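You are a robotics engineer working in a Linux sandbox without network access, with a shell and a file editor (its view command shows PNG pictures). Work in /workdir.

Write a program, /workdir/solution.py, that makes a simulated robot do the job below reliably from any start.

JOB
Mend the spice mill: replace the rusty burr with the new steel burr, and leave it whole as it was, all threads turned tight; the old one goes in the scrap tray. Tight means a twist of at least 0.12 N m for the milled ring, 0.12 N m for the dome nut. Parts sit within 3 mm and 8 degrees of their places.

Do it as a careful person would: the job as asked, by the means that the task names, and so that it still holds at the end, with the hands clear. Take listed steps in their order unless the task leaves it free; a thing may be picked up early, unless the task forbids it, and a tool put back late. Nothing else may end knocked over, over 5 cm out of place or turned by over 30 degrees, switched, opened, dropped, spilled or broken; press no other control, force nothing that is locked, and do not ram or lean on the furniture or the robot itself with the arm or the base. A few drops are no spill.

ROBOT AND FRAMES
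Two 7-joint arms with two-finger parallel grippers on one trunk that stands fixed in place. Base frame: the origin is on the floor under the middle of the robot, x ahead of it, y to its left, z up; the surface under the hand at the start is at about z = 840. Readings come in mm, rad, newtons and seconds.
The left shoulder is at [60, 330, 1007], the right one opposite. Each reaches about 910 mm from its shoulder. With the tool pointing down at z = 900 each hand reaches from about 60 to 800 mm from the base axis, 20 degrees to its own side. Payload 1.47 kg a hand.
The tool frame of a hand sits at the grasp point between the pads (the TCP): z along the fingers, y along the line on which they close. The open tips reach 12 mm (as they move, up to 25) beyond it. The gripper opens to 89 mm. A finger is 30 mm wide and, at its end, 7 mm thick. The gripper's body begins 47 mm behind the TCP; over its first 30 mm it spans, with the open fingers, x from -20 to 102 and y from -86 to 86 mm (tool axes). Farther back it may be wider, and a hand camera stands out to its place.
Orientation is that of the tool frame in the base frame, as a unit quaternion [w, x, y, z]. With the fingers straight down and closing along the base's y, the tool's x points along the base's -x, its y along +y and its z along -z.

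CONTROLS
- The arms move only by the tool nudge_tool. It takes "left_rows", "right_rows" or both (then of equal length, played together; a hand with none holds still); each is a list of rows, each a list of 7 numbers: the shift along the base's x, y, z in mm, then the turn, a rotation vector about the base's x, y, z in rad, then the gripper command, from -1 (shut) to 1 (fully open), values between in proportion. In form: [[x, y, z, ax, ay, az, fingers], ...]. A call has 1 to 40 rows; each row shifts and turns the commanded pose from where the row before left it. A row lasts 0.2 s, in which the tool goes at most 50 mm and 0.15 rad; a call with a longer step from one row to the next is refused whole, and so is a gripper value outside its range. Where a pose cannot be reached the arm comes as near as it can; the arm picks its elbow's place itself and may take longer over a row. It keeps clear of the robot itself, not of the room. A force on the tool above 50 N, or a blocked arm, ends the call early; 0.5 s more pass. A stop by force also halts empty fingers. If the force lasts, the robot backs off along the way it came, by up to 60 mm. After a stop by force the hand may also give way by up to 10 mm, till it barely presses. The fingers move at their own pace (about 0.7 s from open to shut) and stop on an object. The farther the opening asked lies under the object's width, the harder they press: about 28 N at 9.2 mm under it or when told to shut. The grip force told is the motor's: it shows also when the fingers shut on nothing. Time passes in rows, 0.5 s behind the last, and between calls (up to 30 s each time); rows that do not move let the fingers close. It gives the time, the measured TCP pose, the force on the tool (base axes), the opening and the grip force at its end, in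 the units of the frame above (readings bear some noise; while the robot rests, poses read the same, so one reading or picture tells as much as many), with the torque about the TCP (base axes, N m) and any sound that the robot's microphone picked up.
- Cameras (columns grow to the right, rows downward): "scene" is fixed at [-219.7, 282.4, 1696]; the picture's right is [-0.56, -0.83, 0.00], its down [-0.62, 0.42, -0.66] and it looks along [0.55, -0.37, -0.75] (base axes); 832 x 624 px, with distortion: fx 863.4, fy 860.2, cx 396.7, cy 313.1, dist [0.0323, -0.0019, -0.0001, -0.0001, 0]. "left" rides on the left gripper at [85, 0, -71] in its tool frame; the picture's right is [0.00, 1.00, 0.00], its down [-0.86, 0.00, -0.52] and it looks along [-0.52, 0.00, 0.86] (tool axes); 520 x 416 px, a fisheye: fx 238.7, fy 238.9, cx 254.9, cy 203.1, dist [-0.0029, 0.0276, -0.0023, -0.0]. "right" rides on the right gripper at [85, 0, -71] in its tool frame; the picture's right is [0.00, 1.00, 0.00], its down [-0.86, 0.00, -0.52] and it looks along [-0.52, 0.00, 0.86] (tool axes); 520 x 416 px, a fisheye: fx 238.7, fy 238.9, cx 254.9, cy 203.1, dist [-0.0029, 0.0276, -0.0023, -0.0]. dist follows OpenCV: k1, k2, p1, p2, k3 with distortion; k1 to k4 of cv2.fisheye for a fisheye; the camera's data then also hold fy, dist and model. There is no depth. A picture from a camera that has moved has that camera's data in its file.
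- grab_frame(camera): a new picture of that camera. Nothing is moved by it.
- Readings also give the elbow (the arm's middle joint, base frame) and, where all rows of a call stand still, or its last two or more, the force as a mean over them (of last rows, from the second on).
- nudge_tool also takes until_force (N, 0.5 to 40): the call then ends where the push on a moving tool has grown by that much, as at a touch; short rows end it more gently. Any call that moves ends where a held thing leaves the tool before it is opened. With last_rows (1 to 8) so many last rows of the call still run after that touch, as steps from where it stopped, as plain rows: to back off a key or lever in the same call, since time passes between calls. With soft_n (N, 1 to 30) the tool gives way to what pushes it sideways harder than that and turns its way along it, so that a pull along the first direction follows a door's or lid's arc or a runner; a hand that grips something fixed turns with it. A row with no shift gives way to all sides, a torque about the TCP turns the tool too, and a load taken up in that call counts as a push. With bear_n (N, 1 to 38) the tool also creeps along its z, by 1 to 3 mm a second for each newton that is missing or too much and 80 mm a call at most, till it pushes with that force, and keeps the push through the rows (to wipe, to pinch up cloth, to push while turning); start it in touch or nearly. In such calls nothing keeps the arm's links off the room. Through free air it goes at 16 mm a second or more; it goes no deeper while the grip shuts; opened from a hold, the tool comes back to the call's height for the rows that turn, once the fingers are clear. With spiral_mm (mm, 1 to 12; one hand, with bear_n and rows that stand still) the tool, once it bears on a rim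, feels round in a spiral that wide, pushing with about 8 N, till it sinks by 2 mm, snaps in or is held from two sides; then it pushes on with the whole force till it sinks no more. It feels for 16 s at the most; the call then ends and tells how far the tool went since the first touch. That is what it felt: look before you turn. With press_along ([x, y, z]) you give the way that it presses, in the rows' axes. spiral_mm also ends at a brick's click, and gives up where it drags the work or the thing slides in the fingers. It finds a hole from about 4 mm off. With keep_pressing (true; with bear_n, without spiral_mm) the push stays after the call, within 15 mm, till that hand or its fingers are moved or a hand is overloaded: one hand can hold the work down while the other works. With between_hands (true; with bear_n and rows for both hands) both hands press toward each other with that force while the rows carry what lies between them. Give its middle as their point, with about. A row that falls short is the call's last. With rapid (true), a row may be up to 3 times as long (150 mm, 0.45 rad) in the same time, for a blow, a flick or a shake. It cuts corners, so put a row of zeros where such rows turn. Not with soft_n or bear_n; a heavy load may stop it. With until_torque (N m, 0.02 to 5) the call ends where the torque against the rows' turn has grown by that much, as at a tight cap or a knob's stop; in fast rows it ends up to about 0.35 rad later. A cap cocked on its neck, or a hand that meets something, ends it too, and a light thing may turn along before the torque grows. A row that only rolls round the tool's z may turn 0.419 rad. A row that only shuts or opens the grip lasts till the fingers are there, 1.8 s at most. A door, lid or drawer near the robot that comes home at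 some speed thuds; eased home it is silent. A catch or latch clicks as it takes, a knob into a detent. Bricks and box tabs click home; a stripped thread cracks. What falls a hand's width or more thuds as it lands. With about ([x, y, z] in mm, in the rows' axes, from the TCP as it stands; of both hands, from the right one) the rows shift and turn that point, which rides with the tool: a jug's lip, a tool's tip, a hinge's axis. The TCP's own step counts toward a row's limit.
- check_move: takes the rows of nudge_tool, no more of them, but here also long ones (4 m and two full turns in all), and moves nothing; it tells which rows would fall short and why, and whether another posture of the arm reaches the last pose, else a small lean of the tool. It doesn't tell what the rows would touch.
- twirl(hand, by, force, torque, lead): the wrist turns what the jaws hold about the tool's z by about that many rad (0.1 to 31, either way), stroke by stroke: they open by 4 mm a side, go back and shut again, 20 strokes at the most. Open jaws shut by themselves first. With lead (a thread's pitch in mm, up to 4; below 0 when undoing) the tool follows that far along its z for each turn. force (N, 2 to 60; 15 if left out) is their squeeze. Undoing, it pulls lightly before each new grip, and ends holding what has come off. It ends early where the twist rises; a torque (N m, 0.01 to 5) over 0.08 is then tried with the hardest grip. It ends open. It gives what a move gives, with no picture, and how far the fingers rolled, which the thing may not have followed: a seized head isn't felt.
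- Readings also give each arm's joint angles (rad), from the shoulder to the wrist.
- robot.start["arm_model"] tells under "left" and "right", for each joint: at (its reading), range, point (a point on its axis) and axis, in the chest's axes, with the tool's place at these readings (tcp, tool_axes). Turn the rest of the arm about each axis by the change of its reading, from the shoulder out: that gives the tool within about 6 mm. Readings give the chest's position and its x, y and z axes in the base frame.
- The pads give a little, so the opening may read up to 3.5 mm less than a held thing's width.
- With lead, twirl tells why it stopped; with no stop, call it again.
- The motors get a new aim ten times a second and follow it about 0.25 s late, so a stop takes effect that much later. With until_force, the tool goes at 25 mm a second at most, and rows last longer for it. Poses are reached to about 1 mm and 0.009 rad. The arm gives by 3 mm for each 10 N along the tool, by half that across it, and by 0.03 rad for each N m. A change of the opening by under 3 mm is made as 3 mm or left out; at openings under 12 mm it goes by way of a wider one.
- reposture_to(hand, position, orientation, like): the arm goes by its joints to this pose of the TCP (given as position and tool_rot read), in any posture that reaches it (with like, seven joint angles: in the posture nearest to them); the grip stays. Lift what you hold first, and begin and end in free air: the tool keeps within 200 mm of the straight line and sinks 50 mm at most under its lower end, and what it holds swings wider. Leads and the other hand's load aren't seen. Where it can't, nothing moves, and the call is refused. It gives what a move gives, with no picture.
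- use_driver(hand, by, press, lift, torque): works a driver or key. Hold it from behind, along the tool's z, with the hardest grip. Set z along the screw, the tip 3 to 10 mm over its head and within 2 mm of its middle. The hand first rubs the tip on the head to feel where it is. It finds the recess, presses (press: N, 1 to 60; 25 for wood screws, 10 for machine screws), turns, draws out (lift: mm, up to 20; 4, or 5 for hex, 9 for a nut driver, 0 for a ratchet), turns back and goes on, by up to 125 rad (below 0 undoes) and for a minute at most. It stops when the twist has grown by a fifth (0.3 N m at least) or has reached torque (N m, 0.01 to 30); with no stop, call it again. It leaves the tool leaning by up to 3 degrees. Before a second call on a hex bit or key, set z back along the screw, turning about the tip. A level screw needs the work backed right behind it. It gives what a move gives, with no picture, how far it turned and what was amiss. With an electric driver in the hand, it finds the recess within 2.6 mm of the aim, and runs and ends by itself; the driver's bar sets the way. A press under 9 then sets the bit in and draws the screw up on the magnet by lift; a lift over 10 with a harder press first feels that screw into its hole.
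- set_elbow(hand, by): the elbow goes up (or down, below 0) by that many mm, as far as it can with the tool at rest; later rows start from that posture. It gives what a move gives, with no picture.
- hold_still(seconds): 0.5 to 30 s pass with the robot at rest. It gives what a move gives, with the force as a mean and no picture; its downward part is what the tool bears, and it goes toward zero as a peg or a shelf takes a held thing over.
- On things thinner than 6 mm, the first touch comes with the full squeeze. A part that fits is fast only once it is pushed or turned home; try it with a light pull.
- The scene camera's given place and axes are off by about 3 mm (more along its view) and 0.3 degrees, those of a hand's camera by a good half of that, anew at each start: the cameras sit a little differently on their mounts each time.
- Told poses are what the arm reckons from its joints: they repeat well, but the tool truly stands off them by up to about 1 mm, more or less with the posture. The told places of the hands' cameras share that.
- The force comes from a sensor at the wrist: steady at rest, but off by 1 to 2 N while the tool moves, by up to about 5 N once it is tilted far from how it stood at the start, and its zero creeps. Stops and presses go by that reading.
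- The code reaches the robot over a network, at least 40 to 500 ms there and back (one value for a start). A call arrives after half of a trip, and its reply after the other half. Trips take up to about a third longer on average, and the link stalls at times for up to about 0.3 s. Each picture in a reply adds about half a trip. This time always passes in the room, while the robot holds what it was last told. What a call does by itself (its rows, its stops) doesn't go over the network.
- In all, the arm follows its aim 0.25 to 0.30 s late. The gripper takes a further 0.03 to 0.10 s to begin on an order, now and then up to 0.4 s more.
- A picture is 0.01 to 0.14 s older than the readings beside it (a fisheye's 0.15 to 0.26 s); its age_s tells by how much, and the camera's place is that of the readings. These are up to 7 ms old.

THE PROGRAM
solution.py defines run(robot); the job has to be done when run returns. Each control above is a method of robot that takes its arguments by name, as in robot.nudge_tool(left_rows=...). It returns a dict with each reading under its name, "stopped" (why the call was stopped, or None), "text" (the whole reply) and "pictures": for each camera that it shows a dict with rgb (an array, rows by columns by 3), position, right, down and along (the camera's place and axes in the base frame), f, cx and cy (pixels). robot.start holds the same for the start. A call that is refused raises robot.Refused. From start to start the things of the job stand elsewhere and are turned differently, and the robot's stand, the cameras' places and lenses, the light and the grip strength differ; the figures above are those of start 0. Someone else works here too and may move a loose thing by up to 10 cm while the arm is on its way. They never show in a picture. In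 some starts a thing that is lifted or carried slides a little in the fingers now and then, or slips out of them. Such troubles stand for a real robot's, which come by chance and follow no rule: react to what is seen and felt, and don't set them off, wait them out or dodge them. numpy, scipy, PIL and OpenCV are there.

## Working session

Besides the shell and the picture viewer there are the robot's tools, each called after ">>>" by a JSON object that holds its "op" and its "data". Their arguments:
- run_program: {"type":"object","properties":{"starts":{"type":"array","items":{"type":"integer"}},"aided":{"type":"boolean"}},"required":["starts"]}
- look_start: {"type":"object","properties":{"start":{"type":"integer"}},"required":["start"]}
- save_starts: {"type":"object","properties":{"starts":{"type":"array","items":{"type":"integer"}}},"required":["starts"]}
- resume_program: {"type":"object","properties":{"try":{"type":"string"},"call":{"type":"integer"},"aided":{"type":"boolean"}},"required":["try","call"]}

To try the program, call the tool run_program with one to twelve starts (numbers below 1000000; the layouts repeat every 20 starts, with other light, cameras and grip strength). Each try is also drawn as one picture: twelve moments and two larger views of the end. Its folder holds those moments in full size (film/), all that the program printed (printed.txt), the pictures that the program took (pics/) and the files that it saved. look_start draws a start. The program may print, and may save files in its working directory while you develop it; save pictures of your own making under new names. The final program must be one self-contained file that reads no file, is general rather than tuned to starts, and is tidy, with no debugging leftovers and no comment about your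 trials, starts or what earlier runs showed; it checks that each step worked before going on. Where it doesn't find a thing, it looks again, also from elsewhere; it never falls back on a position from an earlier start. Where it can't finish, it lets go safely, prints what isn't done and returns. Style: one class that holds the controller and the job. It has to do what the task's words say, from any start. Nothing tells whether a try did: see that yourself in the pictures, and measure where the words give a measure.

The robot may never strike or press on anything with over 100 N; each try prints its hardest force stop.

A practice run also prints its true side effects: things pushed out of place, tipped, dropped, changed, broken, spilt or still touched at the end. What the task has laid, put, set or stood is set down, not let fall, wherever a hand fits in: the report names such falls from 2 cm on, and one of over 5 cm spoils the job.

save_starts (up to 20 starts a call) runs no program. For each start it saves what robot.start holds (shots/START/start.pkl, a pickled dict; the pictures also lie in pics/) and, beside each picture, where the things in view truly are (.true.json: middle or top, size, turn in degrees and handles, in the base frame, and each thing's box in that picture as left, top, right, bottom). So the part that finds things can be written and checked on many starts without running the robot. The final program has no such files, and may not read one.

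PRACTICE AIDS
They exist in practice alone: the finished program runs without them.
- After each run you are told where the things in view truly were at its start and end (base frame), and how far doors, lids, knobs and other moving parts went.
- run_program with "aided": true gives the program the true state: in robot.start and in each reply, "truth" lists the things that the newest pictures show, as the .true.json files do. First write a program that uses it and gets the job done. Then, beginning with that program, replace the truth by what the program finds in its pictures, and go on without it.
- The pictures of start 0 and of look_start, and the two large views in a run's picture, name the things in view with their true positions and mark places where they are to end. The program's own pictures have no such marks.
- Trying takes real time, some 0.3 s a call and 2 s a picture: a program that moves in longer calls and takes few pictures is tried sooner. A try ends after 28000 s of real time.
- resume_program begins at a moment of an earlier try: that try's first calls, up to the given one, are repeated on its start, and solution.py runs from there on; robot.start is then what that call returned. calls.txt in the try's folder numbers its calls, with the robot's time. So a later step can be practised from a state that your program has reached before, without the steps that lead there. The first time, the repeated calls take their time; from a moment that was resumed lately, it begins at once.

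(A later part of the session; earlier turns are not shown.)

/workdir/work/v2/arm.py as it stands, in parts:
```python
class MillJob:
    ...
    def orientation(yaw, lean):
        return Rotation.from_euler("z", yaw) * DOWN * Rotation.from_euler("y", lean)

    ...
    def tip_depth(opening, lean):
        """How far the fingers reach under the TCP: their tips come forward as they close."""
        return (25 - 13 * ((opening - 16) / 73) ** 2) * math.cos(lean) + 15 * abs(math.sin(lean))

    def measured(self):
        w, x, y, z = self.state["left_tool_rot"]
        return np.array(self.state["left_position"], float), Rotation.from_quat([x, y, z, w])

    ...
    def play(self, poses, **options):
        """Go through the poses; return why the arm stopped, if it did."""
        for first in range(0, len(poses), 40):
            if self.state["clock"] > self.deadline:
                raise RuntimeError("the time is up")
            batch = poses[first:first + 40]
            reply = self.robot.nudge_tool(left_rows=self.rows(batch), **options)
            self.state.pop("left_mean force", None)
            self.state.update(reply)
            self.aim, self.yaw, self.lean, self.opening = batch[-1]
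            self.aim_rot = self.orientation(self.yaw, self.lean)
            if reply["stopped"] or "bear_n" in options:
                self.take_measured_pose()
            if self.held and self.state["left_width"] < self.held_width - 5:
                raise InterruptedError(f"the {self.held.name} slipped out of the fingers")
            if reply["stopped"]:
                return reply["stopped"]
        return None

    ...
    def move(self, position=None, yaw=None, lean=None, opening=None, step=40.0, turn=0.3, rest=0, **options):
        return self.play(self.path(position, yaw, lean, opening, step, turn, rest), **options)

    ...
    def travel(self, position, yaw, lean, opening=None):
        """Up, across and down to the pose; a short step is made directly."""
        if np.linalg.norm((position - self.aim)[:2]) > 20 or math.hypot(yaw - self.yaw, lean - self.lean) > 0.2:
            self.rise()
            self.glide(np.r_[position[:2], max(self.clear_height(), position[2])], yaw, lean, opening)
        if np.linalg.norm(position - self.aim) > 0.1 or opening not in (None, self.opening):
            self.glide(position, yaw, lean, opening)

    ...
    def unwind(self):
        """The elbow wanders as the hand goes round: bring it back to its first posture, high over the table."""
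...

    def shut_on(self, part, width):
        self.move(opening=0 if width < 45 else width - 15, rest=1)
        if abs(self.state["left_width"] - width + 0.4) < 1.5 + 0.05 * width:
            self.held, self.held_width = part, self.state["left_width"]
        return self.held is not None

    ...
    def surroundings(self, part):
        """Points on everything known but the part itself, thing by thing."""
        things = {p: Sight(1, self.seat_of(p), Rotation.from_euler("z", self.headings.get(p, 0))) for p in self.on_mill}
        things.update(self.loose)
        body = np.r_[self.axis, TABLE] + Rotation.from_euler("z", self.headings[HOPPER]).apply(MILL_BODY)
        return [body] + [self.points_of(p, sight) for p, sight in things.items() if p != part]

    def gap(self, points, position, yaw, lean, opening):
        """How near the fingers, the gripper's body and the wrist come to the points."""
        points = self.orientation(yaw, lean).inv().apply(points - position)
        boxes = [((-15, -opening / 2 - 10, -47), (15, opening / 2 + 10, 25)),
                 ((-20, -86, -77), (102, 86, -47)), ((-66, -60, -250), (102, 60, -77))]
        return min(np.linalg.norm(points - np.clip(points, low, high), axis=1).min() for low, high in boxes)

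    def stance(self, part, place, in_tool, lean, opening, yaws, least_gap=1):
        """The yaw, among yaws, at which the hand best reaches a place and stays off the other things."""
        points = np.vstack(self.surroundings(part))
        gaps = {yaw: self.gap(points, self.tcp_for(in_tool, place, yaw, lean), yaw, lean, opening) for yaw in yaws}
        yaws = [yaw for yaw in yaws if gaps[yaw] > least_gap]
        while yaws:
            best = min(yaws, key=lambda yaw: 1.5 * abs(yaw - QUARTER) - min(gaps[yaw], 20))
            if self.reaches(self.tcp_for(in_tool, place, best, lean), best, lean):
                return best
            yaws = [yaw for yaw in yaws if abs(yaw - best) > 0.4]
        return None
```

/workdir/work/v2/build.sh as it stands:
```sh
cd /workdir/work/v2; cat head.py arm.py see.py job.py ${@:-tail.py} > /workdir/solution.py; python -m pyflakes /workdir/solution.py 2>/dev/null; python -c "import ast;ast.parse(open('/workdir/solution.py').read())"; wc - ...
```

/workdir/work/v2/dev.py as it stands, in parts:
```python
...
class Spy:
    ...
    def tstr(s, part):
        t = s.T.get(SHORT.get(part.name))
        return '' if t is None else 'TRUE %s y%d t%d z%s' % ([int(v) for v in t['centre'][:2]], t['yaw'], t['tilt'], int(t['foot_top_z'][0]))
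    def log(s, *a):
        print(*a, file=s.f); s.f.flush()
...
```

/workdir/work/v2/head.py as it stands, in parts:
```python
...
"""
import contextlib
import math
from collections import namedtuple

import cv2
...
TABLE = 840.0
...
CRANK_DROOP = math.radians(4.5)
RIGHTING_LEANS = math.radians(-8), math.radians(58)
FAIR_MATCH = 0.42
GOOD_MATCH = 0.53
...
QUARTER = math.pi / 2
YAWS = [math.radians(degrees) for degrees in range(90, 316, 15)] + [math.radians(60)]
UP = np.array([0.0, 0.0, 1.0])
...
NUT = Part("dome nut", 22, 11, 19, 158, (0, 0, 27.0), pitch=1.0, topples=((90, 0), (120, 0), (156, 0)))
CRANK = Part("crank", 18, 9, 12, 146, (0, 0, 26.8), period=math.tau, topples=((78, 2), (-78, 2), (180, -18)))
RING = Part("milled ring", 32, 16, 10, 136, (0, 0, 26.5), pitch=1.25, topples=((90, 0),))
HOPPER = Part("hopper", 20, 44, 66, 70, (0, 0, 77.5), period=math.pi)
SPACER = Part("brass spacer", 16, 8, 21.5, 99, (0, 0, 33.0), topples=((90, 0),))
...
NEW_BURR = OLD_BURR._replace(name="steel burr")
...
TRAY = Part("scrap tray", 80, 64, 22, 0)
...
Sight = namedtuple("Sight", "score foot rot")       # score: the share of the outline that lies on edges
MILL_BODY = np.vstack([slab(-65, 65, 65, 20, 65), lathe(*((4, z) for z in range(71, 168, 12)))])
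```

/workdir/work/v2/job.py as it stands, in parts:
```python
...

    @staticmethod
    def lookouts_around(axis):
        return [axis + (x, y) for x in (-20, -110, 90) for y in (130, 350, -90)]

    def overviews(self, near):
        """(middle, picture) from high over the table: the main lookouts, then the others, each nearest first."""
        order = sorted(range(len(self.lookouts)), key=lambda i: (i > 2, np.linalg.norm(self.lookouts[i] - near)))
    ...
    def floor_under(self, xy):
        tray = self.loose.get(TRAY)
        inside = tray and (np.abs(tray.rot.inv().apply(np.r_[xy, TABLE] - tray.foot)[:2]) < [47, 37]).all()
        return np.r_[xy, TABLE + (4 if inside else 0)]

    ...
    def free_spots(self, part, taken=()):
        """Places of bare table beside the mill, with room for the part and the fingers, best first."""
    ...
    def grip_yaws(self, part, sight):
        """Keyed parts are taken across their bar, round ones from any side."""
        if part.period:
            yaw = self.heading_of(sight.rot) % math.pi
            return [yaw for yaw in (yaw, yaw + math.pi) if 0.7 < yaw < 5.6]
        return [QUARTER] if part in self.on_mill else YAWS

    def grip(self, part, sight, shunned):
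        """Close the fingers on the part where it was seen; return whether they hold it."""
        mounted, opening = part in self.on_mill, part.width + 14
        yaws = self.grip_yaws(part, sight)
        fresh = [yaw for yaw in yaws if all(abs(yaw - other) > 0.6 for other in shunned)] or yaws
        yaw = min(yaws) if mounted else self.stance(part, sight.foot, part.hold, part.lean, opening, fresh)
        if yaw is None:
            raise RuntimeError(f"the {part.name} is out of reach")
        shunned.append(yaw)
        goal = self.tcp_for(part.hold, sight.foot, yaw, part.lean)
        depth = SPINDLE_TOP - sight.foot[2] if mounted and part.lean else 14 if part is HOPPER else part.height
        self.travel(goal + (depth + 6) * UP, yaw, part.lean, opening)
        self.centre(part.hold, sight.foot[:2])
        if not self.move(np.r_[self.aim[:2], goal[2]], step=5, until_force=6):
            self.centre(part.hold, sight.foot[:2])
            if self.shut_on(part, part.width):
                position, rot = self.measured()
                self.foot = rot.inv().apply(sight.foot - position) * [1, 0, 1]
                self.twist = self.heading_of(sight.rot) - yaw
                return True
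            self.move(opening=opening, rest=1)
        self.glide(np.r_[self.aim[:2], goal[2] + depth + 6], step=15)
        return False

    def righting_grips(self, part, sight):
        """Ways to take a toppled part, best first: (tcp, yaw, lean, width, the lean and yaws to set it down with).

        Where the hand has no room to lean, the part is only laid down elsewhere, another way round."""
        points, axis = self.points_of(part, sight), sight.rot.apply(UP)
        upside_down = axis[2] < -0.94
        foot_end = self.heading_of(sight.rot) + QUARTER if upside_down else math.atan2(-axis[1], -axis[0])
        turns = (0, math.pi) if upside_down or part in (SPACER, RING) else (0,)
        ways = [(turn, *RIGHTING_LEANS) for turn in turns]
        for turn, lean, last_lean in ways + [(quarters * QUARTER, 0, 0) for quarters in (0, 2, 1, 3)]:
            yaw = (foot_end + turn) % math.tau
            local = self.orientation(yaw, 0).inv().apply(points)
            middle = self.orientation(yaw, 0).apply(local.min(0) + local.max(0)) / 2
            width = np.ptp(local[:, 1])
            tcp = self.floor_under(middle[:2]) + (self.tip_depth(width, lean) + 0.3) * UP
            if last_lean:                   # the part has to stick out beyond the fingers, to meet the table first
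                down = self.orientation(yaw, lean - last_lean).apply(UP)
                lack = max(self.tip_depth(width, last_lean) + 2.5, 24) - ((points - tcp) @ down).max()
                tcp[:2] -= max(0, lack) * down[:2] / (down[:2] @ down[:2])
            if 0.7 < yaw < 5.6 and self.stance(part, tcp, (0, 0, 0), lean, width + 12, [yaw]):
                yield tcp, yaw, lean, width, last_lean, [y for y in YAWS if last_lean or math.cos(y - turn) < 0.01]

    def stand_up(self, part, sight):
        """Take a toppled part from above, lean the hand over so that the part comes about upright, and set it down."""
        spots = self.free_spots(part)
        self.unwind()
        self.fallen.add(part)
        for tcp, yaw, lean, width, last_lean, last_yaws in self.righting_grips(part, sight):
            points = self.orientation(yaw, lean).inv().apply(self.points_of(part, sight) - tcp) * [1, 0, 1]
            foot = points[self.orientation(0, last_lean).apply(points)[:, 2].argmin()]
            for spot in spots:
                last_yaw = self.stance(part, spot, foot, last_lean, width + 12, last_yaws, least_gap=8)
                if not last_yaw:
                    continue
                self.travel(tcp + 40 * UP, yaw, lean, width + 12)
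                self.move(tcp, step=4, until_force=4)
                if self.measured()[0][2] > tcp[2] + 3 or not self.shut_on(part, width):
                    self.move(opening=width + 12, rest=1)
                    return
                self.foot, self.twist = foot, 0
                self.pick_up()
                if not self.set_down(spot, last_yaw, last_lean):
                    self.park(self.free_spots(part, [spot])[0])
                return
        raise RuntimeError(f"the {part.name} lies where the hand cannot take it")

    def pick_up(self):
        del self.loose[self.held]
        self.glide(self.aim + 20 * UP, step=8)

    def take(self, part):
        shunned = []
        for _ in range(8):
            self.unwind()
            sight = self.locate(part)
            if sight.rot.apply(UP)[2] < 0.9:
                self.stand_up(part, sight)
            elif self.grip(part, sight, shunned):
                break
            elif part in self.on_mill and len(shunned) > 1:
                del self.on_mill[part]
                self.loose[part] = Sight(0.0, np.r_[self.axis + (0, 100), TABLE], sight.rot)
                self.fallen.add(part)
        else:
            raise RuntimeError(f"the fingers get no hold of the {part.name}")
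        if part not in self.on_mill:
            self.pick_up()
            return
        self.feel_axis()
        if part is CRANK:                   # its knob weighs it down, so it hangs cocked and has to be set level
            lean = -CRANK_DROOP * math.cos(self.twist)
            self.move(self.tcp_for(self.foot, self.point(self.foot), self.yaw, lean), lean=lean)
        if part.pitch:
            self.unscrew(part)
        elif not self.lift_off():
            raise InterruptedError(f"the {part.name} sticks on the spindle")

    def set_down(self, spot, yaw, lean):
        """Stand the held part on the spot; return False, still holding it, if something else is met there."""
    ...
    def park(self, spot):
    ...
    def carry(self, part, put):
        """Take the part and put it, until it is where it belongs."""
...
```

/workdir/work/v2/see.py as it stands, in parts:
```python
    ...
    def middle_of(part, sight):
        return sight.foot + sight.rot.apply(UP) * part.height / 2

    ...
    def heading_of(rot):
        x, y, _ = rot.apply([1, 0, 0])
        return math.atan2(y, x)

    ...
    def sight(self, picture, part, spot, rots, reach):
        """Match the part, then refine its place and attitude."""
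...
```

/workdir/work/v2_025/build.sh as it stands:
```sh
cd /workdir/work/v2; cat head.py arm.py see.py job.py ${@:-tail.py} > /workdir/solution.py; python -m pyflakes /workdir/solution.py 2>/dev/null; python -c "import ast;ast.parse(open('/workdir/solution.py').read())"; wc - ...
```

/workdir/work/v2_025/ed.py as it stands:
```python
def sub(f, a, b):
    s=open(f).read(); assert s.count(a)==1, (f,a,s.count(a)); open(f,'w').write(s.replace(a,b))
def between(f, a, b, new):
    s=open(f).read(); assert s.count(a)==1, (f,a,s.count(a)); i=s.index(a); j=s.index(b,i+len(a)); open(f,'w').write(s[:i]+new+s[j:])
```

```bash
cd /workdir/runs; grep -n "mill_from_above\|## carry\|spiral\|thread_onto" 031_start37/log.txt | cut -c1-220 | sed -n 1,200p | grep -v "PIC\|mill_from_above<\|travel<" | tail -50
```

```text
10:   ## mill_from_above [369.9 -81.2] -> [pic S(0.66 [369.6 -81.2 910. ] h90.0 t0)] axis [368.4 -73.9] TRUE [370, -80] y-90 t0 z840 
14:   ## mill_from_above [369.6 -81.2] 4.71 -> [pic S(0.69 [372.9 -75.5 910. ] h90.0 t0)] axis [369.6 -81.2] TRUE [370, -80] y-90 t0 z840 
57:   ## mill_from_above [371.3 -78.3] -> [pic S(0.68 [370.8 -78.9 910. ] h90.0 t0)] axis [371.3 -78.3] TRUE [370, -80] y-90 t0 z840 
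104:   ## carry dome nut . -> None axis [370.7 -79. ] TRUE [291, 163] y-8 t0 z840 
109:   ## mill_from_above [370.7 -79. ] -> [pic S(0.73 [371.3 -80.1 910. ] h90.0 t0)] axis [370.7 -79. ] TRUE [370, -80] y-90 t0 z840 
118:   ## mill_from_above [370.7 -79. ] -> [pic S(0.73 [370.2 -79.4 910. ] h90.0 t0)] axis [370.7 -79. ] TRUE [370, -80] y-90 t0 z840 
136:   ## carry crank . -> None axis [370.7 -78.9] TRUE [370, 207] y-90 t0 z840 
145:   ## mill_from_above [370.7 -78.9] -> [pic S(0.75 [369.8 -77.3 910. ] h90.0 t0)] axis [370.7 -78.9] TRUE [370, -80] y-90 t0 z840 
192:   ## carry milled ring . -> None axis [370.8 -79.1] TRUE [482, 161] y-3 t0 z840 
201:   ## mill_from_above [370.8 -79.1] -> [pic S(0.85 [370.7 -77.2 910. ] h90.0 t0)] axis [370.8 -79.1] TRUE [370, -80] y-90 t0 z840 
219:   ## carry hopper . -> None axis [370.8 -77.2] TRUE [422, 349] y-90 t0 z840 
228:   ## mill_from_above [370.8 -77.2] -> [pic S(0.84 [369.9 -77.7 905. ] h90.0 t0)] axis [370.8 -77.2] TRUE [370, -80] y-90 t0 z840 
248:   ## carry brass spacer . -> None axis [370.6 -77.2] TRUE [290, 230] y-79 t0 z840 
253:   ## mill_from_above [370.6 -77.2] -> [pic S(0.91 [370.8 -77.5 905. ] h90.0 t0)] axis [370.6 -77.2] TRUE [370, -80] y-90 t0 z840 
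285:   ## carry rusty burr . -> None axis [370.6 -77.2] TRUE [389, 63] y-90 t0 z844 
308:257 430.2 centre<thread_onto_spindle p 370.4 -70.5 1067.3 F 0.8 1.3 -1.0 tz -0.02 w 17.9 q 1.53 -0.86 
309:258 433.6 thread_onto_spindle<fit p 370.2 -72.0 1035.8 F 0.3 0.4 -1.5 tz 0.01 w 17.9 q 1.58 -0.91 stopped in row 14: FORCE
310:259 443.8 thread_onto_spindle<fit p 370.5 -74.0 957.8 F 0.5 -0.8 -0.2 tz -0.01 w 17.9 q 1.63 -1.12 the left tool went since the first touch: [-0.1, -1.4, -59.9] | stopped in row 4: it sank and bears again, or is held
311:260 444.9 thread_onto_spindle<fit p 370.5 -74.0 957.6 F 0.4 1.1 0.1 tz 0.0 w 17.9 q 1.62 -1.13 stopped in row 2: FORCE
312:   ## thread_onto_spindle -> True axis [370.6 -77.2] TRUE [370, -79] y-66 t1 z910 
318:   ## mill_from_above [370.6 -77.2] -> [pic S(0.89 [370.9 -77.3 905. ] h90.0 t0)] axis [370.6 -77.2] TRUE [370, -80] y-90 t0 z840 
319:   ## carry steel burr . -> None axis [370.6 -77.2] TRUE [370, -79] y-66 t0 z910 
372:310 501.2 thread_onto_spindle<fit p 370.8 -78.1 993.6 F -0.3 -1.0 -0.7 tz -0.01 w 16.0 q 0.7 -0.63 stopped in row 25: FORCE
373:311 509.5 thread_onto_spindle<fit p 370.4 -77.8 971.3 F -0.6 -1.6 4.0 tz 0.0 w 16.0 q 0.7 -0.62 the left tool went since the first touch: [-0.7, 0.1, -0.2] | stopped in row 4: it sank and bears again, or is held from
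374:312 510.6 thread_onto_spindle<fit p 370.4 -77.8 971.3 F -0.2 -0.3 0.4 tz 0.0 w 16.0 q 0.7 -0.62 stopped in row 2: FORCE
375:   ## thread_onto_spindle -> True axis [370.6 -77.2] TRUE [370, -79] y109 t180 z939 
381:   ## mill_from_above [370.6 -77.2] -> [pic S(0.83 [370.8 -77.2 905. ] h90.0 t0)] axis [370.6 -77.2] TRUE [370, -80] y-90 t0 z840 
382:   ## carry brass spacer . -> None axis [370.6 -77.2] TRUE [370, -79] y109 t180 z939 
404:336 540.2 centre<thread_onto_spindle p 370.6 -77.2 1095.9 F -0.1 -0.1 -3.0 tz 0.0 w 20.0 q 0.67 -0.62 
405:337 541.0 centre<thread_onto_spindle p 370.6 -77.2 1096.0 F -0.2 0.1 -3.0 tz 0.0 w 20.0 q 0.67 -0.62 
406:338 549.6 thread_onto_spindle<fit p 370.6 -78.0 995.3 F -0.3 0.3 -2.9 tz 0.0 w 20.0 q 0.65 -0.62 
407:339 551.3 thread_onto_spindle<fit p 370.6 -78.0 987.3 F 0.1 0.1 -2.4 tz 0.0 w 20.0 q 0.65 -0.62 stopped in row 6: FORCE
408:   ## thread_onto_spindle -> True axis [370.6 -77.2] TRUE [370, -80] y-90 t0 z910 
414:   ## mill_from_above [370.6 -77.2] -> [pic S(0.84 [370.6 -78.5 910. ] h90.0 t0)] axis [370.6 -77.2] TRUE [370, -80] y-90 t0 z840 
415:   ## carry hopper . -> None axis [370.6 -78.5] TRUE [370, -80] y-90 t0 z910 
448:371 589.3 thread_onto_spindle<fit p 370.5 -79.8 1009.5 F 0.1 -1.7 -3.6 tz -0.01 w 31.2 q 0.69 2.19 stopped in row 16: FORCE
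449:   ## thread_onto_spindle -> True axis [370.6 -78.5] TRUE [370, -79] y102 t0 z983 
490:   ## mill_from_above [371.5 -78.1] -> [pic S(0.73 [372.1 -76.6 910. ] h91.5 t0)] axis [371.5 -78.1] TRUE [371, -77] y-88 t0 z840 
491:   ## carry milled ring . -> None axis [372.1 -76.6] TRUE [371, -77] y69 t0 z976 
629:530 886.7 centre<thread_onto_spindle p 372.5 -76.8 1045.1 F -0.1 0.7 -0.8 tz 0.0 w 17.9 q 0.49 -0.58 
630:531 890.6 thread_onto_spindle<fit p 372.0 -76.7 1012.5 F -0.1 0.8 0.0 tz 0.0 w 17.9 q 0.49 -0.58 stopped in row 16: FORCE
631:   ## thread_onto_spindle -> True axis [372.1 -76.6] TRUE [371, -110] y-91 t0 z986 
637:   ## mill_from_above [372.1 -76.6] -> [pic S(0.70 [371.4 -76.7 910. ] h90.0 t0)] axis [372.1 -76.6] TRUE [371, -77] y-88 t0 z840 
638:   ## carry crank . -> None axis [372.1 -76.6] TRUE [371, -111] y-91 t5 z980 
656:551 916.4 centre<thread_onto_spindle p 372.5 -76.0 1045.1 F 0.3 0.6 -0.7 tz 0.0 w 21.1 q 0.61 2.19 
657:552 917.2 centre<thread_onto_spindle p 371.9 -77.1 1045.4 F 0.1 0.3 -1.0 tz 0.01 w 21.1 q 0.62 2.19 
658:553 919.5 thread_onto_spindle<fit p 371.6 -77.8 1030.2 F 0.0 0.0 -0.1 tz 0.0 w 21.1 q 0.62 2.19 stopped in row 9: FORCE
659:   ## thread_onto_spindle -> True axis [372.1 -76.6] TRUE [371, -77] y150 t0 z1004 
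702:   ## mill_from_above [372.1 -76.6] -> [pic S(0.62 [372.1 -76.1 910. ] h83.2 t0)] axis [372.1 -76.6] TRUE [371, -77] y-89 t0 z840 
703:   ## carry dome nut . -> None axis [372.1 -76.6] TRUE [371, -77] y143 t0 z998 
```

```bash
cd /workdir/runs; for d in 017_start17 019_start14 019_start21; do echo == $d; grep -n "after_slip\|inspect hopper\|locate hopper\|carry hopper\|slipped" $d/log.txt | cut -c1-200 | head -14; done; grep -h "inspect\|locate" 031_start38/log.txt | grep "##" | cut -c1-170 | head -20
```

```text
== 017_start17
181:171 316.8 after_slip<carry p 397.5 242.4 1095.6 F 0.5 0.3 0.1 tz 0.0 w 0.0 q 0.75 -1.15 
182:172 317.7 after_slip<carry p 397.3 243.1 1135.9 F 0.7 0.5 0.0 tz 0.0 w 0.0 q 0.75 -1.16 
183:173 317.7 PIC left slipped mill hopper
== 019_start14
188:   ## locate hopper -> S(0.83 [ 370.2 -179.4  910. ] h90.0 t0) axis [ 370.2 -179.4] TRUE [370, -180] y-90 t0 z910 
200:   ## set_down RAISED InterruptedError('the hopper slipped out of the fingers')
201:171 340.5 after_slip<carry p 369.3 260.3 1099.9 F -0.1 -0.5 0.6 tz 0.01 w 34.0 q 1.3 -0.83 
202:172 341.5 after_slip<carry p 369.3 260.3 1099.9 F -0.1 -0.5 0.6 tz 0.01 w 34.0 q 1.3 -0.83 
203:   ## after_slip -> None axis [ 370.3 -179.4] TRUE [370, -180] y-90 t0 z840 
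214:   ## inspect hopper [369.2 259.8] False -> S(0.77 [376.7 218.4 840. ] h87.2 t0) axis [ 370.3 -179.4] TRUE [378, 218] y-93 t0 z840 
215:   ## locate hopper -> S(0.77 [376.7 218.4 840. ] h87.2 t0) axis [ 370.3 -179.4] TRUE [378, 218] y-93 t0 z840 
233:   ## carry hopper . -> None axis [ 370.3 -179.4] TRUE [371, 260] y-93 t0 z840 
365:   ## inspect hopper [370.3 260.9] True -> S(0.78 [370.4 260.3 840. ] h86.5 t0) axis [ 369.2 -177.1] TRUE [371, 260] y-93 t0 z840 
366:   ## locate hopper -> S(0.78 [370.4 260.3 840. ] h86.5 t0) axis [ 369.2 -177.1] TRUE [371, 260] y-93 t0 z840 
389:   ## carry hopper . -> None axis [ 369.2 -177.1] TRUE [370, -179] y-90 t0 z910 
422:   ## free_spot RAISED InterruptedError('the milled ring slipped out of the fingers')
423:351 621.9 after_slip<carry p 369.0 -176.7 1055.9 F 0.2 -0.9 1.1 tz 0.01 w 45.6 q 1.39 -1.93 
424:352 622.9 after_slip<carry p 369.0 -176.7 1055.9 F 0.2 -0.9 1.1 tz 0.01 w 45.6 q 1.39 -1.93 
== 019_start21
251:   ## locate hopper -> S(0.81 [ 371.2 -178.1  910. ] h90.0 t0) axis [ 371.2 -178.1] TRUE [370, -180] y-90 t0 z910 
265:   ## carry hopper . -> None axis [ 371.3 -178.1] TRUE [311, 248] y-90 t0 z840 
398:   ## inspect hopper [310.5 249.7] True -> S(0.86 [310.4 249.5 840. ] h90.2 t0) axis [ 371.3 -178.1] TRUE [311, 248] y-90 t0 z840 
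399:   ## locate hopper -> S(0.86 [310.4 249.5 840. ] h90.2 t0) axis [ 371.3 -178.1] TRUE [311, 248] y-90 t0 z840 
409:342 604.4 after_slip<carry p 310.7 250.0 1042.3 F 0.5 0.7 0.4 tz 0.01 w 33.9 q 1.21 -0.71 
410:343 605.4 after_slip<carry p 310.4 250.4 1055.0 F 0.4 0.3 0.5 tz 0.01 w 33.9 q 1.22 -0.72 
411:   ## after_slip -> None axis [ 371.3 -178.1] TRUE [370, -180] y-90 t0 z840 
422:   ## inspect hopper [310.7 249.5] False -> S(0.86 [295.6 224.4 840. ] h91.8 t0) axis [ 371.3 -178.1] TRUE [296, 223] y-89 t0 z840 
423:   ## locate hopper -> S(0.86 [295.6 224.4 840. ] h91.8 t0) axis [ 371.3 -178.1] TRUE [296, 223] y-89 t0 z840 
445:   ## carry hopper . -> None axis [ 371.3 -178.1] TRUE [370, -180] y-91 t0 z910 
476:   ## free_spot RAISED InterruptedError('the milled ring slipped out of the fingers')
477:398 692.1 after_slip<carry p 371.7 -178.3 1051.6 F 0.8 0.7 0.5 tz 0.0 w 45.6 q 1.23 -1.98 
478:399 693.1 after_slip<carry p 371.3 -178.3 1054.6 F 0.4 0.5 0.4 tz 0.0 w 45.6 q 1.23 -1.98 
479:   ## after_slip -> None axis [ 371.3 -178.1] TRUE [370, -180] y-89 t0 z840 
   ## inspect steel burr [347.   47.6] False -> S(0.73 [345.2  45.7 840. ] h0.0 t0) axis [468.4  19.5] TRUE [347, 45] y140 t0 z840 
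   ## locate dome nut -> S(0.63 [468.4  19.5 998. ] h90.8 t0) axis [468.4  19.5] TRUE [470, 20] y-90 t0 z998 
   ## inspect dome nut [537.  161.3] False -> S(0.71 [564.2 129.7 840. ] h0.0 t0) axis [469.1  20. ] TRUE [566, 130] y-5 t0 z840 
   ## locate dome nut -> S(0.71 [564.2 129.7 840. ] h0.0 t0) axis [469.1  20. ] TRUE [566, 130] y-5 t0 z840 
   ## inspect dome nut [563.8 129.6] False -> None axis [469.1  20. ] TRUE [549, 85] y-19 t90 z837 
   ## inspect dome nut [552.4  93.5] False -> S(0.67 [543.7  74.2 851. ] h171.0 t88) axis [469.1  20. ] TRUE [549, 85] y-19 t90 z837 
   ## locate dome nut -> S(0.67 [543.7  74.2 851. ] h171.0 t88) axis [469.1  20. ] TRUE [549, 85] y-19 t90 z837 
```

```bash
cd /workdir/work; rm -rf v2_031; cp -r v2 v2_031; cd v2; cat > e.py <<'EOF'
from ed import *
sub('head.py', 'import contextlib\nimport math\n', 'import contextlib\nimport itertools\nimport math\n')
sub('head.py', 'RIGHTING_LEANS = math.radians(-8), math.radians(58)\n',
    'CRANK_DRAG = math.radians(2)\nRIGHTING_LEANS = math.radians(-8), math.radians(58)\nSHIFTING_LEANS = np.radians([0, -20, 30, 45])\n')
sub('head.py', 'MILL_BODY = np', 'Grip = namedtuple("Grip", "tcp yaw lean width last_lean last_yaws")     # last: when the part is set down\nMILL_BODY = np')
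sub('arm.py', 'self.state["left_width"] < self.held_width - 5:', 'self.state["left_width"] < min(self.held_width - 5, self.opening + 11):')
sub('arm.py', '''    def shut_on(self, part, width):
        self.move(opening=0 if width < 45 else width - 15, rest=1)
        if abs(self.state["left_width"] - width + 0.4) < 1.5 + 0.05 * width:''', '''    def shut_on(self, part, width, slack=1.5):
        self.move(opening=0 if width < 45 else width - 15, rest=1)
        if abs(self.state["left_width"] - width + 0.4) < slack + 0.05 * width:''')
sub('arm.py', '''    def gap(self, points, position, yaw, lean, opening):''', '''    def obstacles(self, part):
        """The surroundings as the hand meets them on its way down."""
        return np.vstack([points - above * UP for points in self.surroundings(part) for above in (0, 25, 50, 100)])

    def gap(self, points, position, yaw, lean, opening):''')
sub('arm.py', '        points = np.vstack(self.surroundings(part))\n        gaps', '        points = self.obstacles(part)\n        gaps')
sub('job.py', '''        if yaw is None:
            raise RuntimeError(f"the {part.name} is out of reach")
        shunned.append(yaw)''', '''        if yaw is None:
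            self.put_right(part, sight, shunned)
            return False
        shunned.append(yaw)''')
between('job.py', '    def righting_grips(self, part, sight):', '    def pick_up(self):', '''    def foot_end(self, sight):
        """The heading in which a part's foot points."""
        x, y, z = sight.rot.apply(UP)
        return self.heading_of(sight.rot) + QUARTER if abs(z) > 0.94 else math.atan2(-y, -x)

    def grip_across(self, points, yaw, lean):
        """The TCP and the width for a grip on the thing with these points, right down at the table."""
        upright = self.orientation(yaw, 0)
        local = upright.inv().apply(points)
        middle = upright.apply((local.min(0) + local.max(0)) / 2 - [8 * math.sin(lean), 0, 0])
        width = np.ptp(local[:, 1])
        return self.floor_under(middle[:2]) + (self.tip_depth(width, lean) + 0.3) * UP, width

    def righting_grips(self, part, sight):
        """Grips on a toppled part from which a lean of the hand brings it about upright."""
        points, (lean, last_lean) = self.points_of(part, sight), RIGHTING_LEANS
        either_end = sight.rot.apply(UP)[2] < -0.94 or part in (SPACER, RING)
        for turn in (0, math.pi) if either_end else (0,):
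            yaw = (self.foot_end(sight) + turn) % math.tau
            tcp, width = self.grip_across(points, yaw, lean)
            down = self.orientation(yaw, lean - last_lean).apply(UP)
            # The part has to stick out beyond the fingers, so that it meets the table before they do.
            lack = max(self.tip_depth(width, last_lean) + 2.5, 24) - ((points - tcp) @ down).max()
            tcp[:2] -= max(0, lack) * down[:2] / (down[:2] @ down[:2])
            if 0.7 < yaw < 5.6:
                yield Grip(tcp, yaw, lean, width, last_lean, YAWS)

    def shifting_grips(self, part, sight):
        """Grips that only serve to lay a part down with room around it and its foot toward the robot, best first."""
        points = self.points_of(part, sight)
        near = np.linalg.norm((points - self.middle_of(part, sight))[:, :2], axis=1) < 25
        obstacles, merits = np.vstack([self.obstacles(part), points[~near]]), []
        for yaw, lean in itertools.product(np.radians(range(45, 316, 15)), SHIFTING_LEANS) if near.any() else ():
            tcp, width = self.grip_across(points[near], yaw, lean)
            gap = self.gap(obstacles, tcp, yaw, lean, width + 12)
            last_yaws = [last for last in YAWS if math.cos(self.foot_end(sight) + last - yaw) < 0.01]
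            if gap > 1 and width < 45:
                merit = min(gap, 8) - 4 * abs(lean) - 0.7 * width - 0.5 * abs(yaw - QUARTER)
                merits.append((merit, Grip(tcp, yaw, lean, width, lean, last_yaws)))
        return [grip for _, grip in sorted(merits, key=lambda pair: -pair[0])[:20]]

    def put_right(self, part, sight, shunned):
        """Stand a toppled part up again; where the hand has no room for that, only move the part into the open."""
        spots = self.free_spots(part)
        self.unwind()
        self.fallen.add(part)
        grips = [*(self.righting_grips(part, sight) if self.toppled(sight) else ()), *self.shifting_grips(part, sight)]
        grips.sort(key=lambda grip: any(abs(grip.yaw - yaw) < 0.3 for yaw in shunned))
        for tcp, yaw, lean, width, last_lean, last_yaws in grips:
            if not self.stance(part, tcp, (0, 0, 0), lean, width + 12, [yaw]):
                continue
            points = self.orientation(yaw, lean).inv().apply(self.points_of(part, sight) - tcp) * [1, 0, 1]
            foot = points[self.orientation(0, last_lean).apply(points)[:, 2].argmin()]
            for spot in spots:
                last_yaw = self.stance(part, spot, foot, last_lean, width + 12, last_yaws, least_gap=8)
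                if not last_yaw:
                    continue
                self.travel(tcp + 40 * UP, yaw, lean, width + 12)
                self.move(tcp, step=4, until_force=4)
                if self.measured()[0][2] > tcp[2] + 3 or not self.shut_on(part, width, slack=5):
                    self.move(opening=width + 12, rest=1)
                    shunned.append(yaw)
                    return
                self.foot, self.twist = foot, 0
                shunned.clear()
                self.pick_up()
                if not self.set_down(spot, last_yaw, last_lean):
                    self.park(self.free_spots(part, [spot])[0])
                return
        raise RuntimeError(f"the {part.name} lies where the hand cannot take it")

''')
sub('job.py', '''            if sight.rot.apply(UP)[2] < 0.9:
                self.stand_up(part, sight)''', '''            if self.toppled(sight):
                self.put_right(part, sight, shunned)''')
sub('see.py', '''    @staticmethod
    def points_of(part, sight):''', '''    @staticmethod
    def toppled(sight):
        return sight.rot.apply(UP)[2] < 0.9

    @staticmethod
    def points_of(part, sight):''')
sub('job.py', '''        if part.period:
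            yaw = (self.headings[part] - self.twist - 0.6) % math.tau + 0.6''', '''        if part.period:                     # tightening the nut drags the crank round a little
            yaw = (self.headings[part] + CRANK_DRAG * (part is CRANK) - self.twist - 0.6) % math.tau + 0.6''')
sub('dev.py', 'stand_up', 'put_right shifting_grips')
EOF
python e.py; sh build.sh; cat t9.py | head -40; cat lib.py | head -40; ls
```

```text
1001 /workdir/solution.py
from lib import *
import pickle,os
NAMES={'dome nut':NUT,'mill crank':CRANK,'brass spacer':SPACER,'new steel burr':NEW_BURR,'rusty burr':OLD_BURR,'mill hopper':HOPPER,'milled ring':RING}
def pics(d):
    meta=json.load(open(d+'/pics_truth.json'))
    fs=sorted(glob.glob(d+'/pics/*_left.png'),key=lambda f:int(f.split('/')[-1].split('_')[0]))
    return list(zip(meta,fs[-len(meta):])) if len(fs)>=len(meta) else []
def cases(d):
    out=[]
    for m,f in pics(d):
        if 'inspect' not in m['tag']: continue
        p=load(f); along=np.array(p['along']); right=np.array(p['right']); down=np.array(p['down'])
        x=-0.857*down-0.515*along; z=-0.515*down+0.857*along; tcp=p['position']-85*x+71*z
        for n,part in NAMES.items():
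            if n in m['T'] and np.linalg.norm(np.array(m['T'][n][0][:2])-tcp[:2])<(45 if part is CRANK else 15): out.append((part,p,m['T'][n],tcp,d.split('/')[-1][1:].replace('_start','.')+'/%d'%m['n']))
    return out
def allcases(pat='0[2-9]*'):
    return [c for d in sorted(glob.glob('/workdir/runs/'+pat)) if os.path.exists(d+'/pics_truth.json') for c in cases(d)]
if __name__=='__main__':
    C=[c for c in allcases() if c[0] is NUT and c[3][2]<940]
    print(len(C)); seen={}; ims=[]
    for part,p,T,tcp,n in C:
        k=(n.split('/')[0],T[2]//10); seen[k]=seen.get(k,0)+1
        if seen[k]>(2 if T[2] else 1): continue
        im=np.clip(np.exp(v.plan_view(p,np.array(T[0]),100,100/24))-25,0,255).astype(np.uint8)[::-1].copy()
        cv2.putText(im,'%s t%d'%(n,T[2]),(4,16),0,0.5,(255,255,255),1); ims.append(im)
    grid(ims,6)
import sys; sys.path.insert(0,'..')
import data,cam,glob,json,time
exec(open('head.py').read()+'class V:\n'+open('see.py').read())
v=V(); np.set_printoptions(precision=1,suppress=True,linewidth=200)
def load(f):
    p=cam.load(f); p['position']=np.array(p['position'],float); return p
def overlay(p,part,s,size=380,half=None,draw=True):
    mid=np.r_[s.foot[:2],s.foot[2]]+s.rot.apply(UP)*part.height/2
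    sh=v.sketch(part,s.foot,s.rot,p['position'],mid)
    half=half or 8+max(np.abs(c).max() for c,_ in sh); sc=size/2/half
    im=np.clip(np.exp(v.plan_view(p,mid,size//2,sc))-25,0,255).astype(np.uint8)
    cv=np.zeros(im.shape[:2],np.uint8)
    for c,shade in sh: cv2.fillConvexPoly(cv,cv2.convexHull(np.round((c*sc+size//2)*16).astype(np.int32)),100*shade,8,4)
    if draw: im[cv2.Canny(cv,40,80)>0]=(0,255,255)
    im=np.ascontiguousarray(im[::-1]); cv2.putText(im,'%.2f'%s.score,(4,18),0,0.6,(255,255,255),2)
    return im
def grid(ims,cols,f='../o.png'):
    ims=list(ims)
    while len(ims)%cols: ims.append(ims[0]*0)
    cam.save(f,np.vstack([np.hstack(ims[i:i+cols]) for i in range(0,len(ims),cols)]))
a.txt
arm.py
b.txt
build.sh
dev.py
e.py
e1.py
e2.py
e2_full.py
e2p.py
e3.py
ed.py
head.py
job.py
lib.py
see.py
short.py
summ.py
t10.py
t11.py
t12.py
t13.py
t14.py
t4.py
t5.py
t6.py
t7.py
t8.py
t9.py
t_scan.py
tail.py
```

```bash
cd /workdir/work/v2; cat > e.py <<'EOF'
from ed import *
sub('job.py', '''            points = self.orientation(yaw, lean).inv().apply(self.points_of(part, sight) - tcp) * [1, 0, 1]
            foot = points[self.orientation(0, last_lean).apply(points)[:, 2].argmin()]
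''', '''            last = self.orientation(0, last_lean)
            hanging = (last * self.orientation(yaw, lean).inv()).apply(self.points_of(part, sight) - tcp)
            foot = last.inv().apply([np.median(hanging[:, 0]), 0, hanging[:, 2].min()])
''')
EOF
python e.py; sh build.sh; grep -n "##\|PIC" /workdir/runs/031_start38/log.txt | cut -c1-180 | sed -n 1,70p; tail -30 /workdir/runs/031_start38/calls.txt | cut -c1-120
```

```text
1002 /workdir/solution.py
2:   ## scan pic hopper [420. -40. 910.] -> [S(0.51 [466.7  23.7 910. ] h90.7 t0) S(0.31 [535.3 -70.3 910. ] h126.0 t0) S(0.27 [604.4 159.8 910. ] h157.5 t0) S(0.26 [627.1 -33.3 91
5:4 14.2 PIC 0 mill_from_above<watch_mill<survey
6:   ## mill_from_above [420. -40.] -> [pic S(0.13 [424.8 -24.2 920. ] h76.3 t0)] axis [420. -40.] TRUE [470, 20] y-90 t0 z840 
9:8 19.2 PIC 1 overviews<mill_leads<watch_mill
10:   ## scan pic hopper [ 400. -130.  910.] -> [S(0.59 [466.2  15.4 910. ] h87.0 t0) S(0.26 [458.9 -23.7 910. ] h87.0 t0) S(0.25 [ 284.7 -238.2  910. ] h90.0 t0) S(0.24 [ 284.4 -2
13:11 27.6 PIC 2 mill_from_above<watch_mill<survey
14:   ## mill_from_above [466.2  15.4] -> [pic S(0.62 [467.7  17.1 910. ] h90.0 t0)] axis [420. -40.] TRUE [470, 20] y-90 t0 z840 
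17:15 36.5 PIC 3 mill_from_above<survey<run
18:   ## mill_from_above [467.7  17.1] 4.71 -> [pic S(0.70 [469.1  21.9 910. ] h89.2 t0)] axis [467.7  17.1] TRUE [470, 20] y-90 t0 z840 
19:   ## calibrate S(0.70 [469.1  21.9 910. ] h89.2 t0) -> None axis [468.4  19.5] TRUE [470, 20] y-90 t0 z840 shift [-2.4 -0.7 -0. ]
22:19 45.5 PIC 4 overviews<survey<run
25:23 50.4 PIC 5 overviews<find_tray<survey
26:   ## find_tray -> S(1.00 [443.6 238.2 840. ] h3.7 t0) axis [468.4  19.5] TRUE [470, 20] y-90 t0 z840 
28:26 53.1 PIC 6 overviews<leads<find
29:   ## news_in pic pic [448.4 149.5] -> [] axis [468.4  19.5] TRUE [470, 20] y-90 t0 z840 
30:   ## scan pic steel burr [448.4 149.5 840. ] -> [S(0.64 [347.   47.6 840. ] h0.0 t0) S(0.46 [491.5  -4.2 840. ] h0.0 t0) S(0.34 [478.6 262.5 840. ] h0.0 t0) S(0.28 [267.2 334.2
31:   ## stance steel burr [347.   47.6 840. ] [0 0 159] -> 1.57 axis [468.4  19.5] TRUE [347, 45] y140 t0 z840 
35:31 59.9 PIC 7 peer_at<inspect<find
36:   ## stance steel burr [345.1  46.3 840. ] [0 0 94] -> 1.05 axis [468.4  19.5] TRUE [347, 45] y140 t0 z840 
41:37 67.7 PIC 8 peer_at<inspect<find
42:   ## inspect steel burr [347.   47.6] False -> S(0.73 [345.2  45.7 840. ] h0.0 t0) axis [468.4  19.5] TRUE [347, 45] y140 t0 z840 
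43:   ## survey -> None axis [468.4  19.5] TRUE [470, 20] y-90 t0 z840 
47:42 75.3 PIC 9 overviews<free_spots<take_off
48:   ## free_spots dome nut -> [[568.4 219.5 840. ] [558.4 269.5 840. ] [518.4 339.5 840. ] [388.4 339.5 840. ]] axis [468.4  19.5] TRUE [470, 20] y-90 t0 z998 
51:45 81.8 PIC 10 mill_from_above<watch_mill<locate
52:   ## mill_from_above [468.4  19.5] -> [pic S(0.63 [468.3  20.1 910. ] h90.8 t0)] axis [468.4  19.5] TRUE [470, 20] y-90 t0 z840 
53:   ## locate dome nut -> S(0.63 [468.4  19.5 998. ] h90.8 t0) axis [468.4  19.5] TRUE [470, 20] y-90 t0 z998 
58:   ## grip dome nut S(0.63 [468.4  19.5 998. ] h90.8 t0) [1.57] -> True axis [468.4  19.5] TRUE [470, 20] y-90 t0 z998 
89:   ## lift_off -> True axis [469.1  20. ] TRUE [468, 20] y-2 t0 z1015 
92:   ## set_down RAISED InterruptedError('the dome nut slipped out of the fingers')
95:   ## after_slip -> None axis [469.1  20. ] TRUE [469, 20] y-90 t0 z840 
96:   ## stance dome nut [537.  161.3 840. ] [0 0 149] -> 1.57 axis [469.1  20. ] TRUE [566, 130] y-5 t0 z840 
100:88 197.8 PIC 11 peer_at<inspect<find
101:   ## stance dome nut [564.8 132.4 840. ] [0 0 84] -> 3.40 axis [469.1  20. ] TRUE [566, 130] y-5 t0 z840 
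106:94 208.8 PIC 12 peer_at<inspect<find
107:   ## inspect dome nut [537.  161.3] False -> S(0.71 [564.2 129.7 840. ] h0.0 t0) axis [469.1  20. ] TRUE [566, 130] y-5 t0 z840 
108:   ## locate dome nut -> S(0.71 [564.2 129.7 840. ] h0.0 t0) axis [469.1  20. ] TRUE [566, 130] y-5 t0 z840 
109:   ## stance dome nut [564.2 129.7 840. ] [0 0 27.00] -> 3.67 axis [469.1  20. ] TRUE [566, 130] y-5 t0 z840 
116:   ## grip dome nut S(0.71 [564.2 129.7 840. ] h0.0 t0) [3.67] -> True axis [469.1  20. ] TRUE [566, 131] y-5 t0 z840 
119:   ## set_down RAISED InterruptedError('the dome nut slipped out of the fingers')
122:   ## after_slip -> None axis [469.1  20. ] TRUE [469, 20] y-90 t0 z840 
123:   ## stance dome nut [563.8 129.6 840. ] [0 0 149] -> 1.57 axis [469.1  20. ] TRUE [549, 85] y-19 t90 z837 
127:110 235.5 PIC 13 peer_at<inspect<find
128:   ## inspect dome nut [563.8 129.6] False -> None axis [469.1  20. ] TRUE [549, 85] y-19 t90 z837 
132:115 244.1 PIC 14 overviews<leads<find
133:   ## news_in pic pic [448.4 149.5] -> [[552.4  93.5] [430.4 125.5]] axis [469.1  20. ] TRUE [469, 20] y-90 t0 z840 
134:   ## stance dome nut [552.4  93.5 840. ] [0 0 149] -> 1.57 axis [469.1  20. ] TRUE [549, 85] y-19 t90 z837 
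138:120 250.2 PIC 15 peer_at<inspect<find
139:   ## stance dome nut [543.9  68.8 840. ] [0 0 84] -> None axis [469.1  20. ] TRUE [549, 85] y-19 t90 z837 
140:   ## stance dome nut [543.9  68.8 840. ] [0 0 149] -> 1.05 axis [469.1  20. ] TRUE [549, 85] y-19 t90 z837 
145:126 259.0 PIC 16 peer_at<inspect<find
146:   ## stance dome nut [549.2  83.1 840. ] [0 0 84] -> None axis [469.1  20. ] TRUE [549, 85] y-19 t90 z837 
147:   ## stance dome nut [549.2  83.1 840. ] [0 0 149] -> 3.14 axis [469.1  20. ] TRUE [549, 85] y-19 t90 z837 
152:132 269.9 PIC 17 peer_at<inspect<find
153:   ## inspect dome nut [552.4  93.5] False -> S(0.67 [543.7  74.2 851. ] h171.0 t88) axis [469.1  20. ] TRUE [549, 85] y-19 t90 z837 
154:   ## locate dome nut -> S(0.67 [543.7  74.2 851. ] h171.0 t88) axis [469.1  20. ] TRUE [549, 85] y-19 t90 z837 
158:137 278.8 PIC 18 overviews<free_spots<stand_up
159:   ## free_spots dome nut -> [[569.1 220.  840. ] [559.1 270.  840. ] [519.1 340.  840. ] [389.1 340.  840. ]] axis [469.1  20. ] TRUE [549, 85] y-19 t90 z837 
162:   ## stance dome nut [546.7  93.3 867.1] [0 0 0] -> None axis [469.1  20. ] TRUE [549, 85] y-19 t90 z837 
163:   ## stance dome nut [545.1  83.4 865.2] [0 0 0] -> None axis [469.1  20. ] TRUE [549, 85] y-19 t90 z837 
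164:   ## stance dome nut [545.1  83.4 865.2] [0 0 0] -> None axis [469.1  20. ] TRUE [549, 85] y-19 t90 z837 
165:   ## stance dome nut [545.1  83.4 865.3] [0 0 0] -> None axis [469.1  20. ] TRUE [549, 85] y-19 t90 z837 
166:   ## stand_up RAISED RuntimeError('the dome nut lies where the hand cannot take it')
167:   ## carry RAISED RuntimeError('the dome nut lies where the hand cannot take it')
112 239.3 s nudge_tool
113 241.9 s nudge_tool
114 244.1 s nudge_tool
115 244.5 s grab_frame
116 245.4 s check_move
117 247.3 s nudge_tool
118 248.8 s nudge_tool
119 250.2 s nudge_tool
120 250.9 s grab_frame
121 252.6 s check_move
122 254.4 s nudge_tool
123 256.2 s nudge_tool
124 257.6 s nudge_tool
125 259.0 s nudge_tool
126 259.5 s grab_frame
127 261.2 s check_move
128 262.8 s nudge_tool
129 267.0 s nudge_tool
130 268.4 s nudge_tool
131 269.9 s nudge_tool
132 270.3 s grab_frame
133 272.1 s check_move
134 273.7 s nudge_tool
135 277.4 s nudge_tool
136 278.8 s nudge_tool
137 279.3 s grab_frame
138 282.5 s nudge_tool
139 285.1 s reposture_to
140 286.5 s nudge_tool
141 287.8 s nudge_tool
```

```bash
cd /workdir/work/v2; cat > e.py <<'EOF'
from ed import *
sub('job.py', '''            foot = last.inv().apply([np.median(hanging[:, 0]), 0, hanging[:, 2].min()])
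''', '''            low, high = hanging.min(0), hanging.max(0)
            foot = last.inv().apply([(low[0] + high[0]) / 2, 0, low[2]])
''')
EOF
python e.py
cat > e4.py <<'EOF'

def run(robot):
    spy = Spy(robot); job = MillJob(spy)
    job.axis = job.axis_seen = np.array([469.1, 20.]); job.camera_shift = np.array([-2.4, -0.7, 0]); del job.on_mill[NUT]
    job.headings = {HOPPER: QUARTER, CRANK: -QUARTER}
    for p, x, y, h in ((NUT, 552, 90, 0), (NEW_BURR, 345.2, 45.7, 0), (TRAY, 443.6, 238.2, 3.7)):
        job.loose[p] = Sight(1, np.array([x, y, TABLE]), Rotation.from_euler('z', h, degrees=True))
    job.fallen.add(NUT)
    job.posture = [1.185, -0.398, -0.457, 1.682, -0.176, 1.813, -2.426]; job.lookouts = job.lookouts_around(job.axis)
    job.deadline = spy.clock + 350
    try:
        job.carry(NUT, lambda: print('took', spy.tstr(NUT), end=' ') or job.park(np.r_[389, 340, TABLE]))
    except Exception as e:
        print('FAIL', repr(e), spy.tstr(NUT), end=''); spy.log(traceback.format_exc())
EOF
sh build.sh dev.py e4.py
```

```text
1081 /workdir/solution.py
```

>>> {"op": "resume_program", "data": {"try": "031_start38", "call": 119, "aided": true}}

```text
start 38: the program ran to its end; ended at 287 s after 23 calls; force stops 0; side effects: none; picture: runs/032_start38/film.png
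truly, at the start (base frame, mm): new steel burr middle [347.0, 45.0, 854.0], turned 140.0 degrees; brass spacer middle [470.0, 20.0, 950.0], turned -90.0 degrees; mill hopper middle [470.0, 20.0, 943.0], turned -90.0 degrees; mill crank middle [470.0, -12.0, 1002.0], turned -90.0 degrees; milled ring middle [470.0, 20.0, 981.0], turned -90.0 degrees; dome nut middle [470.0, 20.0, 1007.0], turned -90.0 degrees; rusty burr middle [470.0, 20.0, 924.0], turned -90.0 degrees; scrap top [446.0, 238.0, 844.0], turned 4.0 degrees; scrap tray middle [446.0, 238.0, 851.0], turned 4.0 degrees; spice mill base middle [470.0, 20.0, 923.0], turned -90.0 degrees; spice mill leaflet middle [420.0, -275.0, 840.0], turned -90.0 degrees
truly, at the end (base frame, mm): new steel burr middle [347.0, 45.0, 854.0], turned 140.0 degrees; brass spacer middle [469.0, 20.0, 950.0], turned -90.0 degrees; mill hopper middle [469.0, 20.0, 943.0], turned -90.0 degrees; mill crank middle [469.0, -13.0, 1001.0], turned -90.0 degrees; milled ring middle [469.0, 20.0, 981.0], turned -90.0 degrees; dome nut middle [549.0, 85.0, 851.0], turned -19.0 degrees; rusty burr middle [469.0, 20.0, 924.0], turned -90.0 degrees; scrap top [446.0, 238.0, 844.0], turned 4.0 degrees; scrap tray middle [446.0, 238.0, 851.0], turned 4.0 degrees; orange half middle [700.0, 435.0, 871.0], turned 90.0 degrees; fruit board middle [700.0, 480.0, 847.0], turned 94.0 degrees; orange half middle [700.0, 525.0, 871.0], turned 90.0 degrees; walnut middle [730.0, 204.0, 857.0], turned 86.0 degrees; walnut middle [702.0, 152.0, 857.0], turned -166.0 degrees; spice mill base middle [469.0, 20.0, 923.0], turned -90.0 degrees; nut bowl middle [730.0, 170.0, 859.0], turned 90.0 degrees
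FAIL RuntimeError('the dome nut lies where the hand cannot take it') TRUE [549, 85] y-19 t90 z837
```

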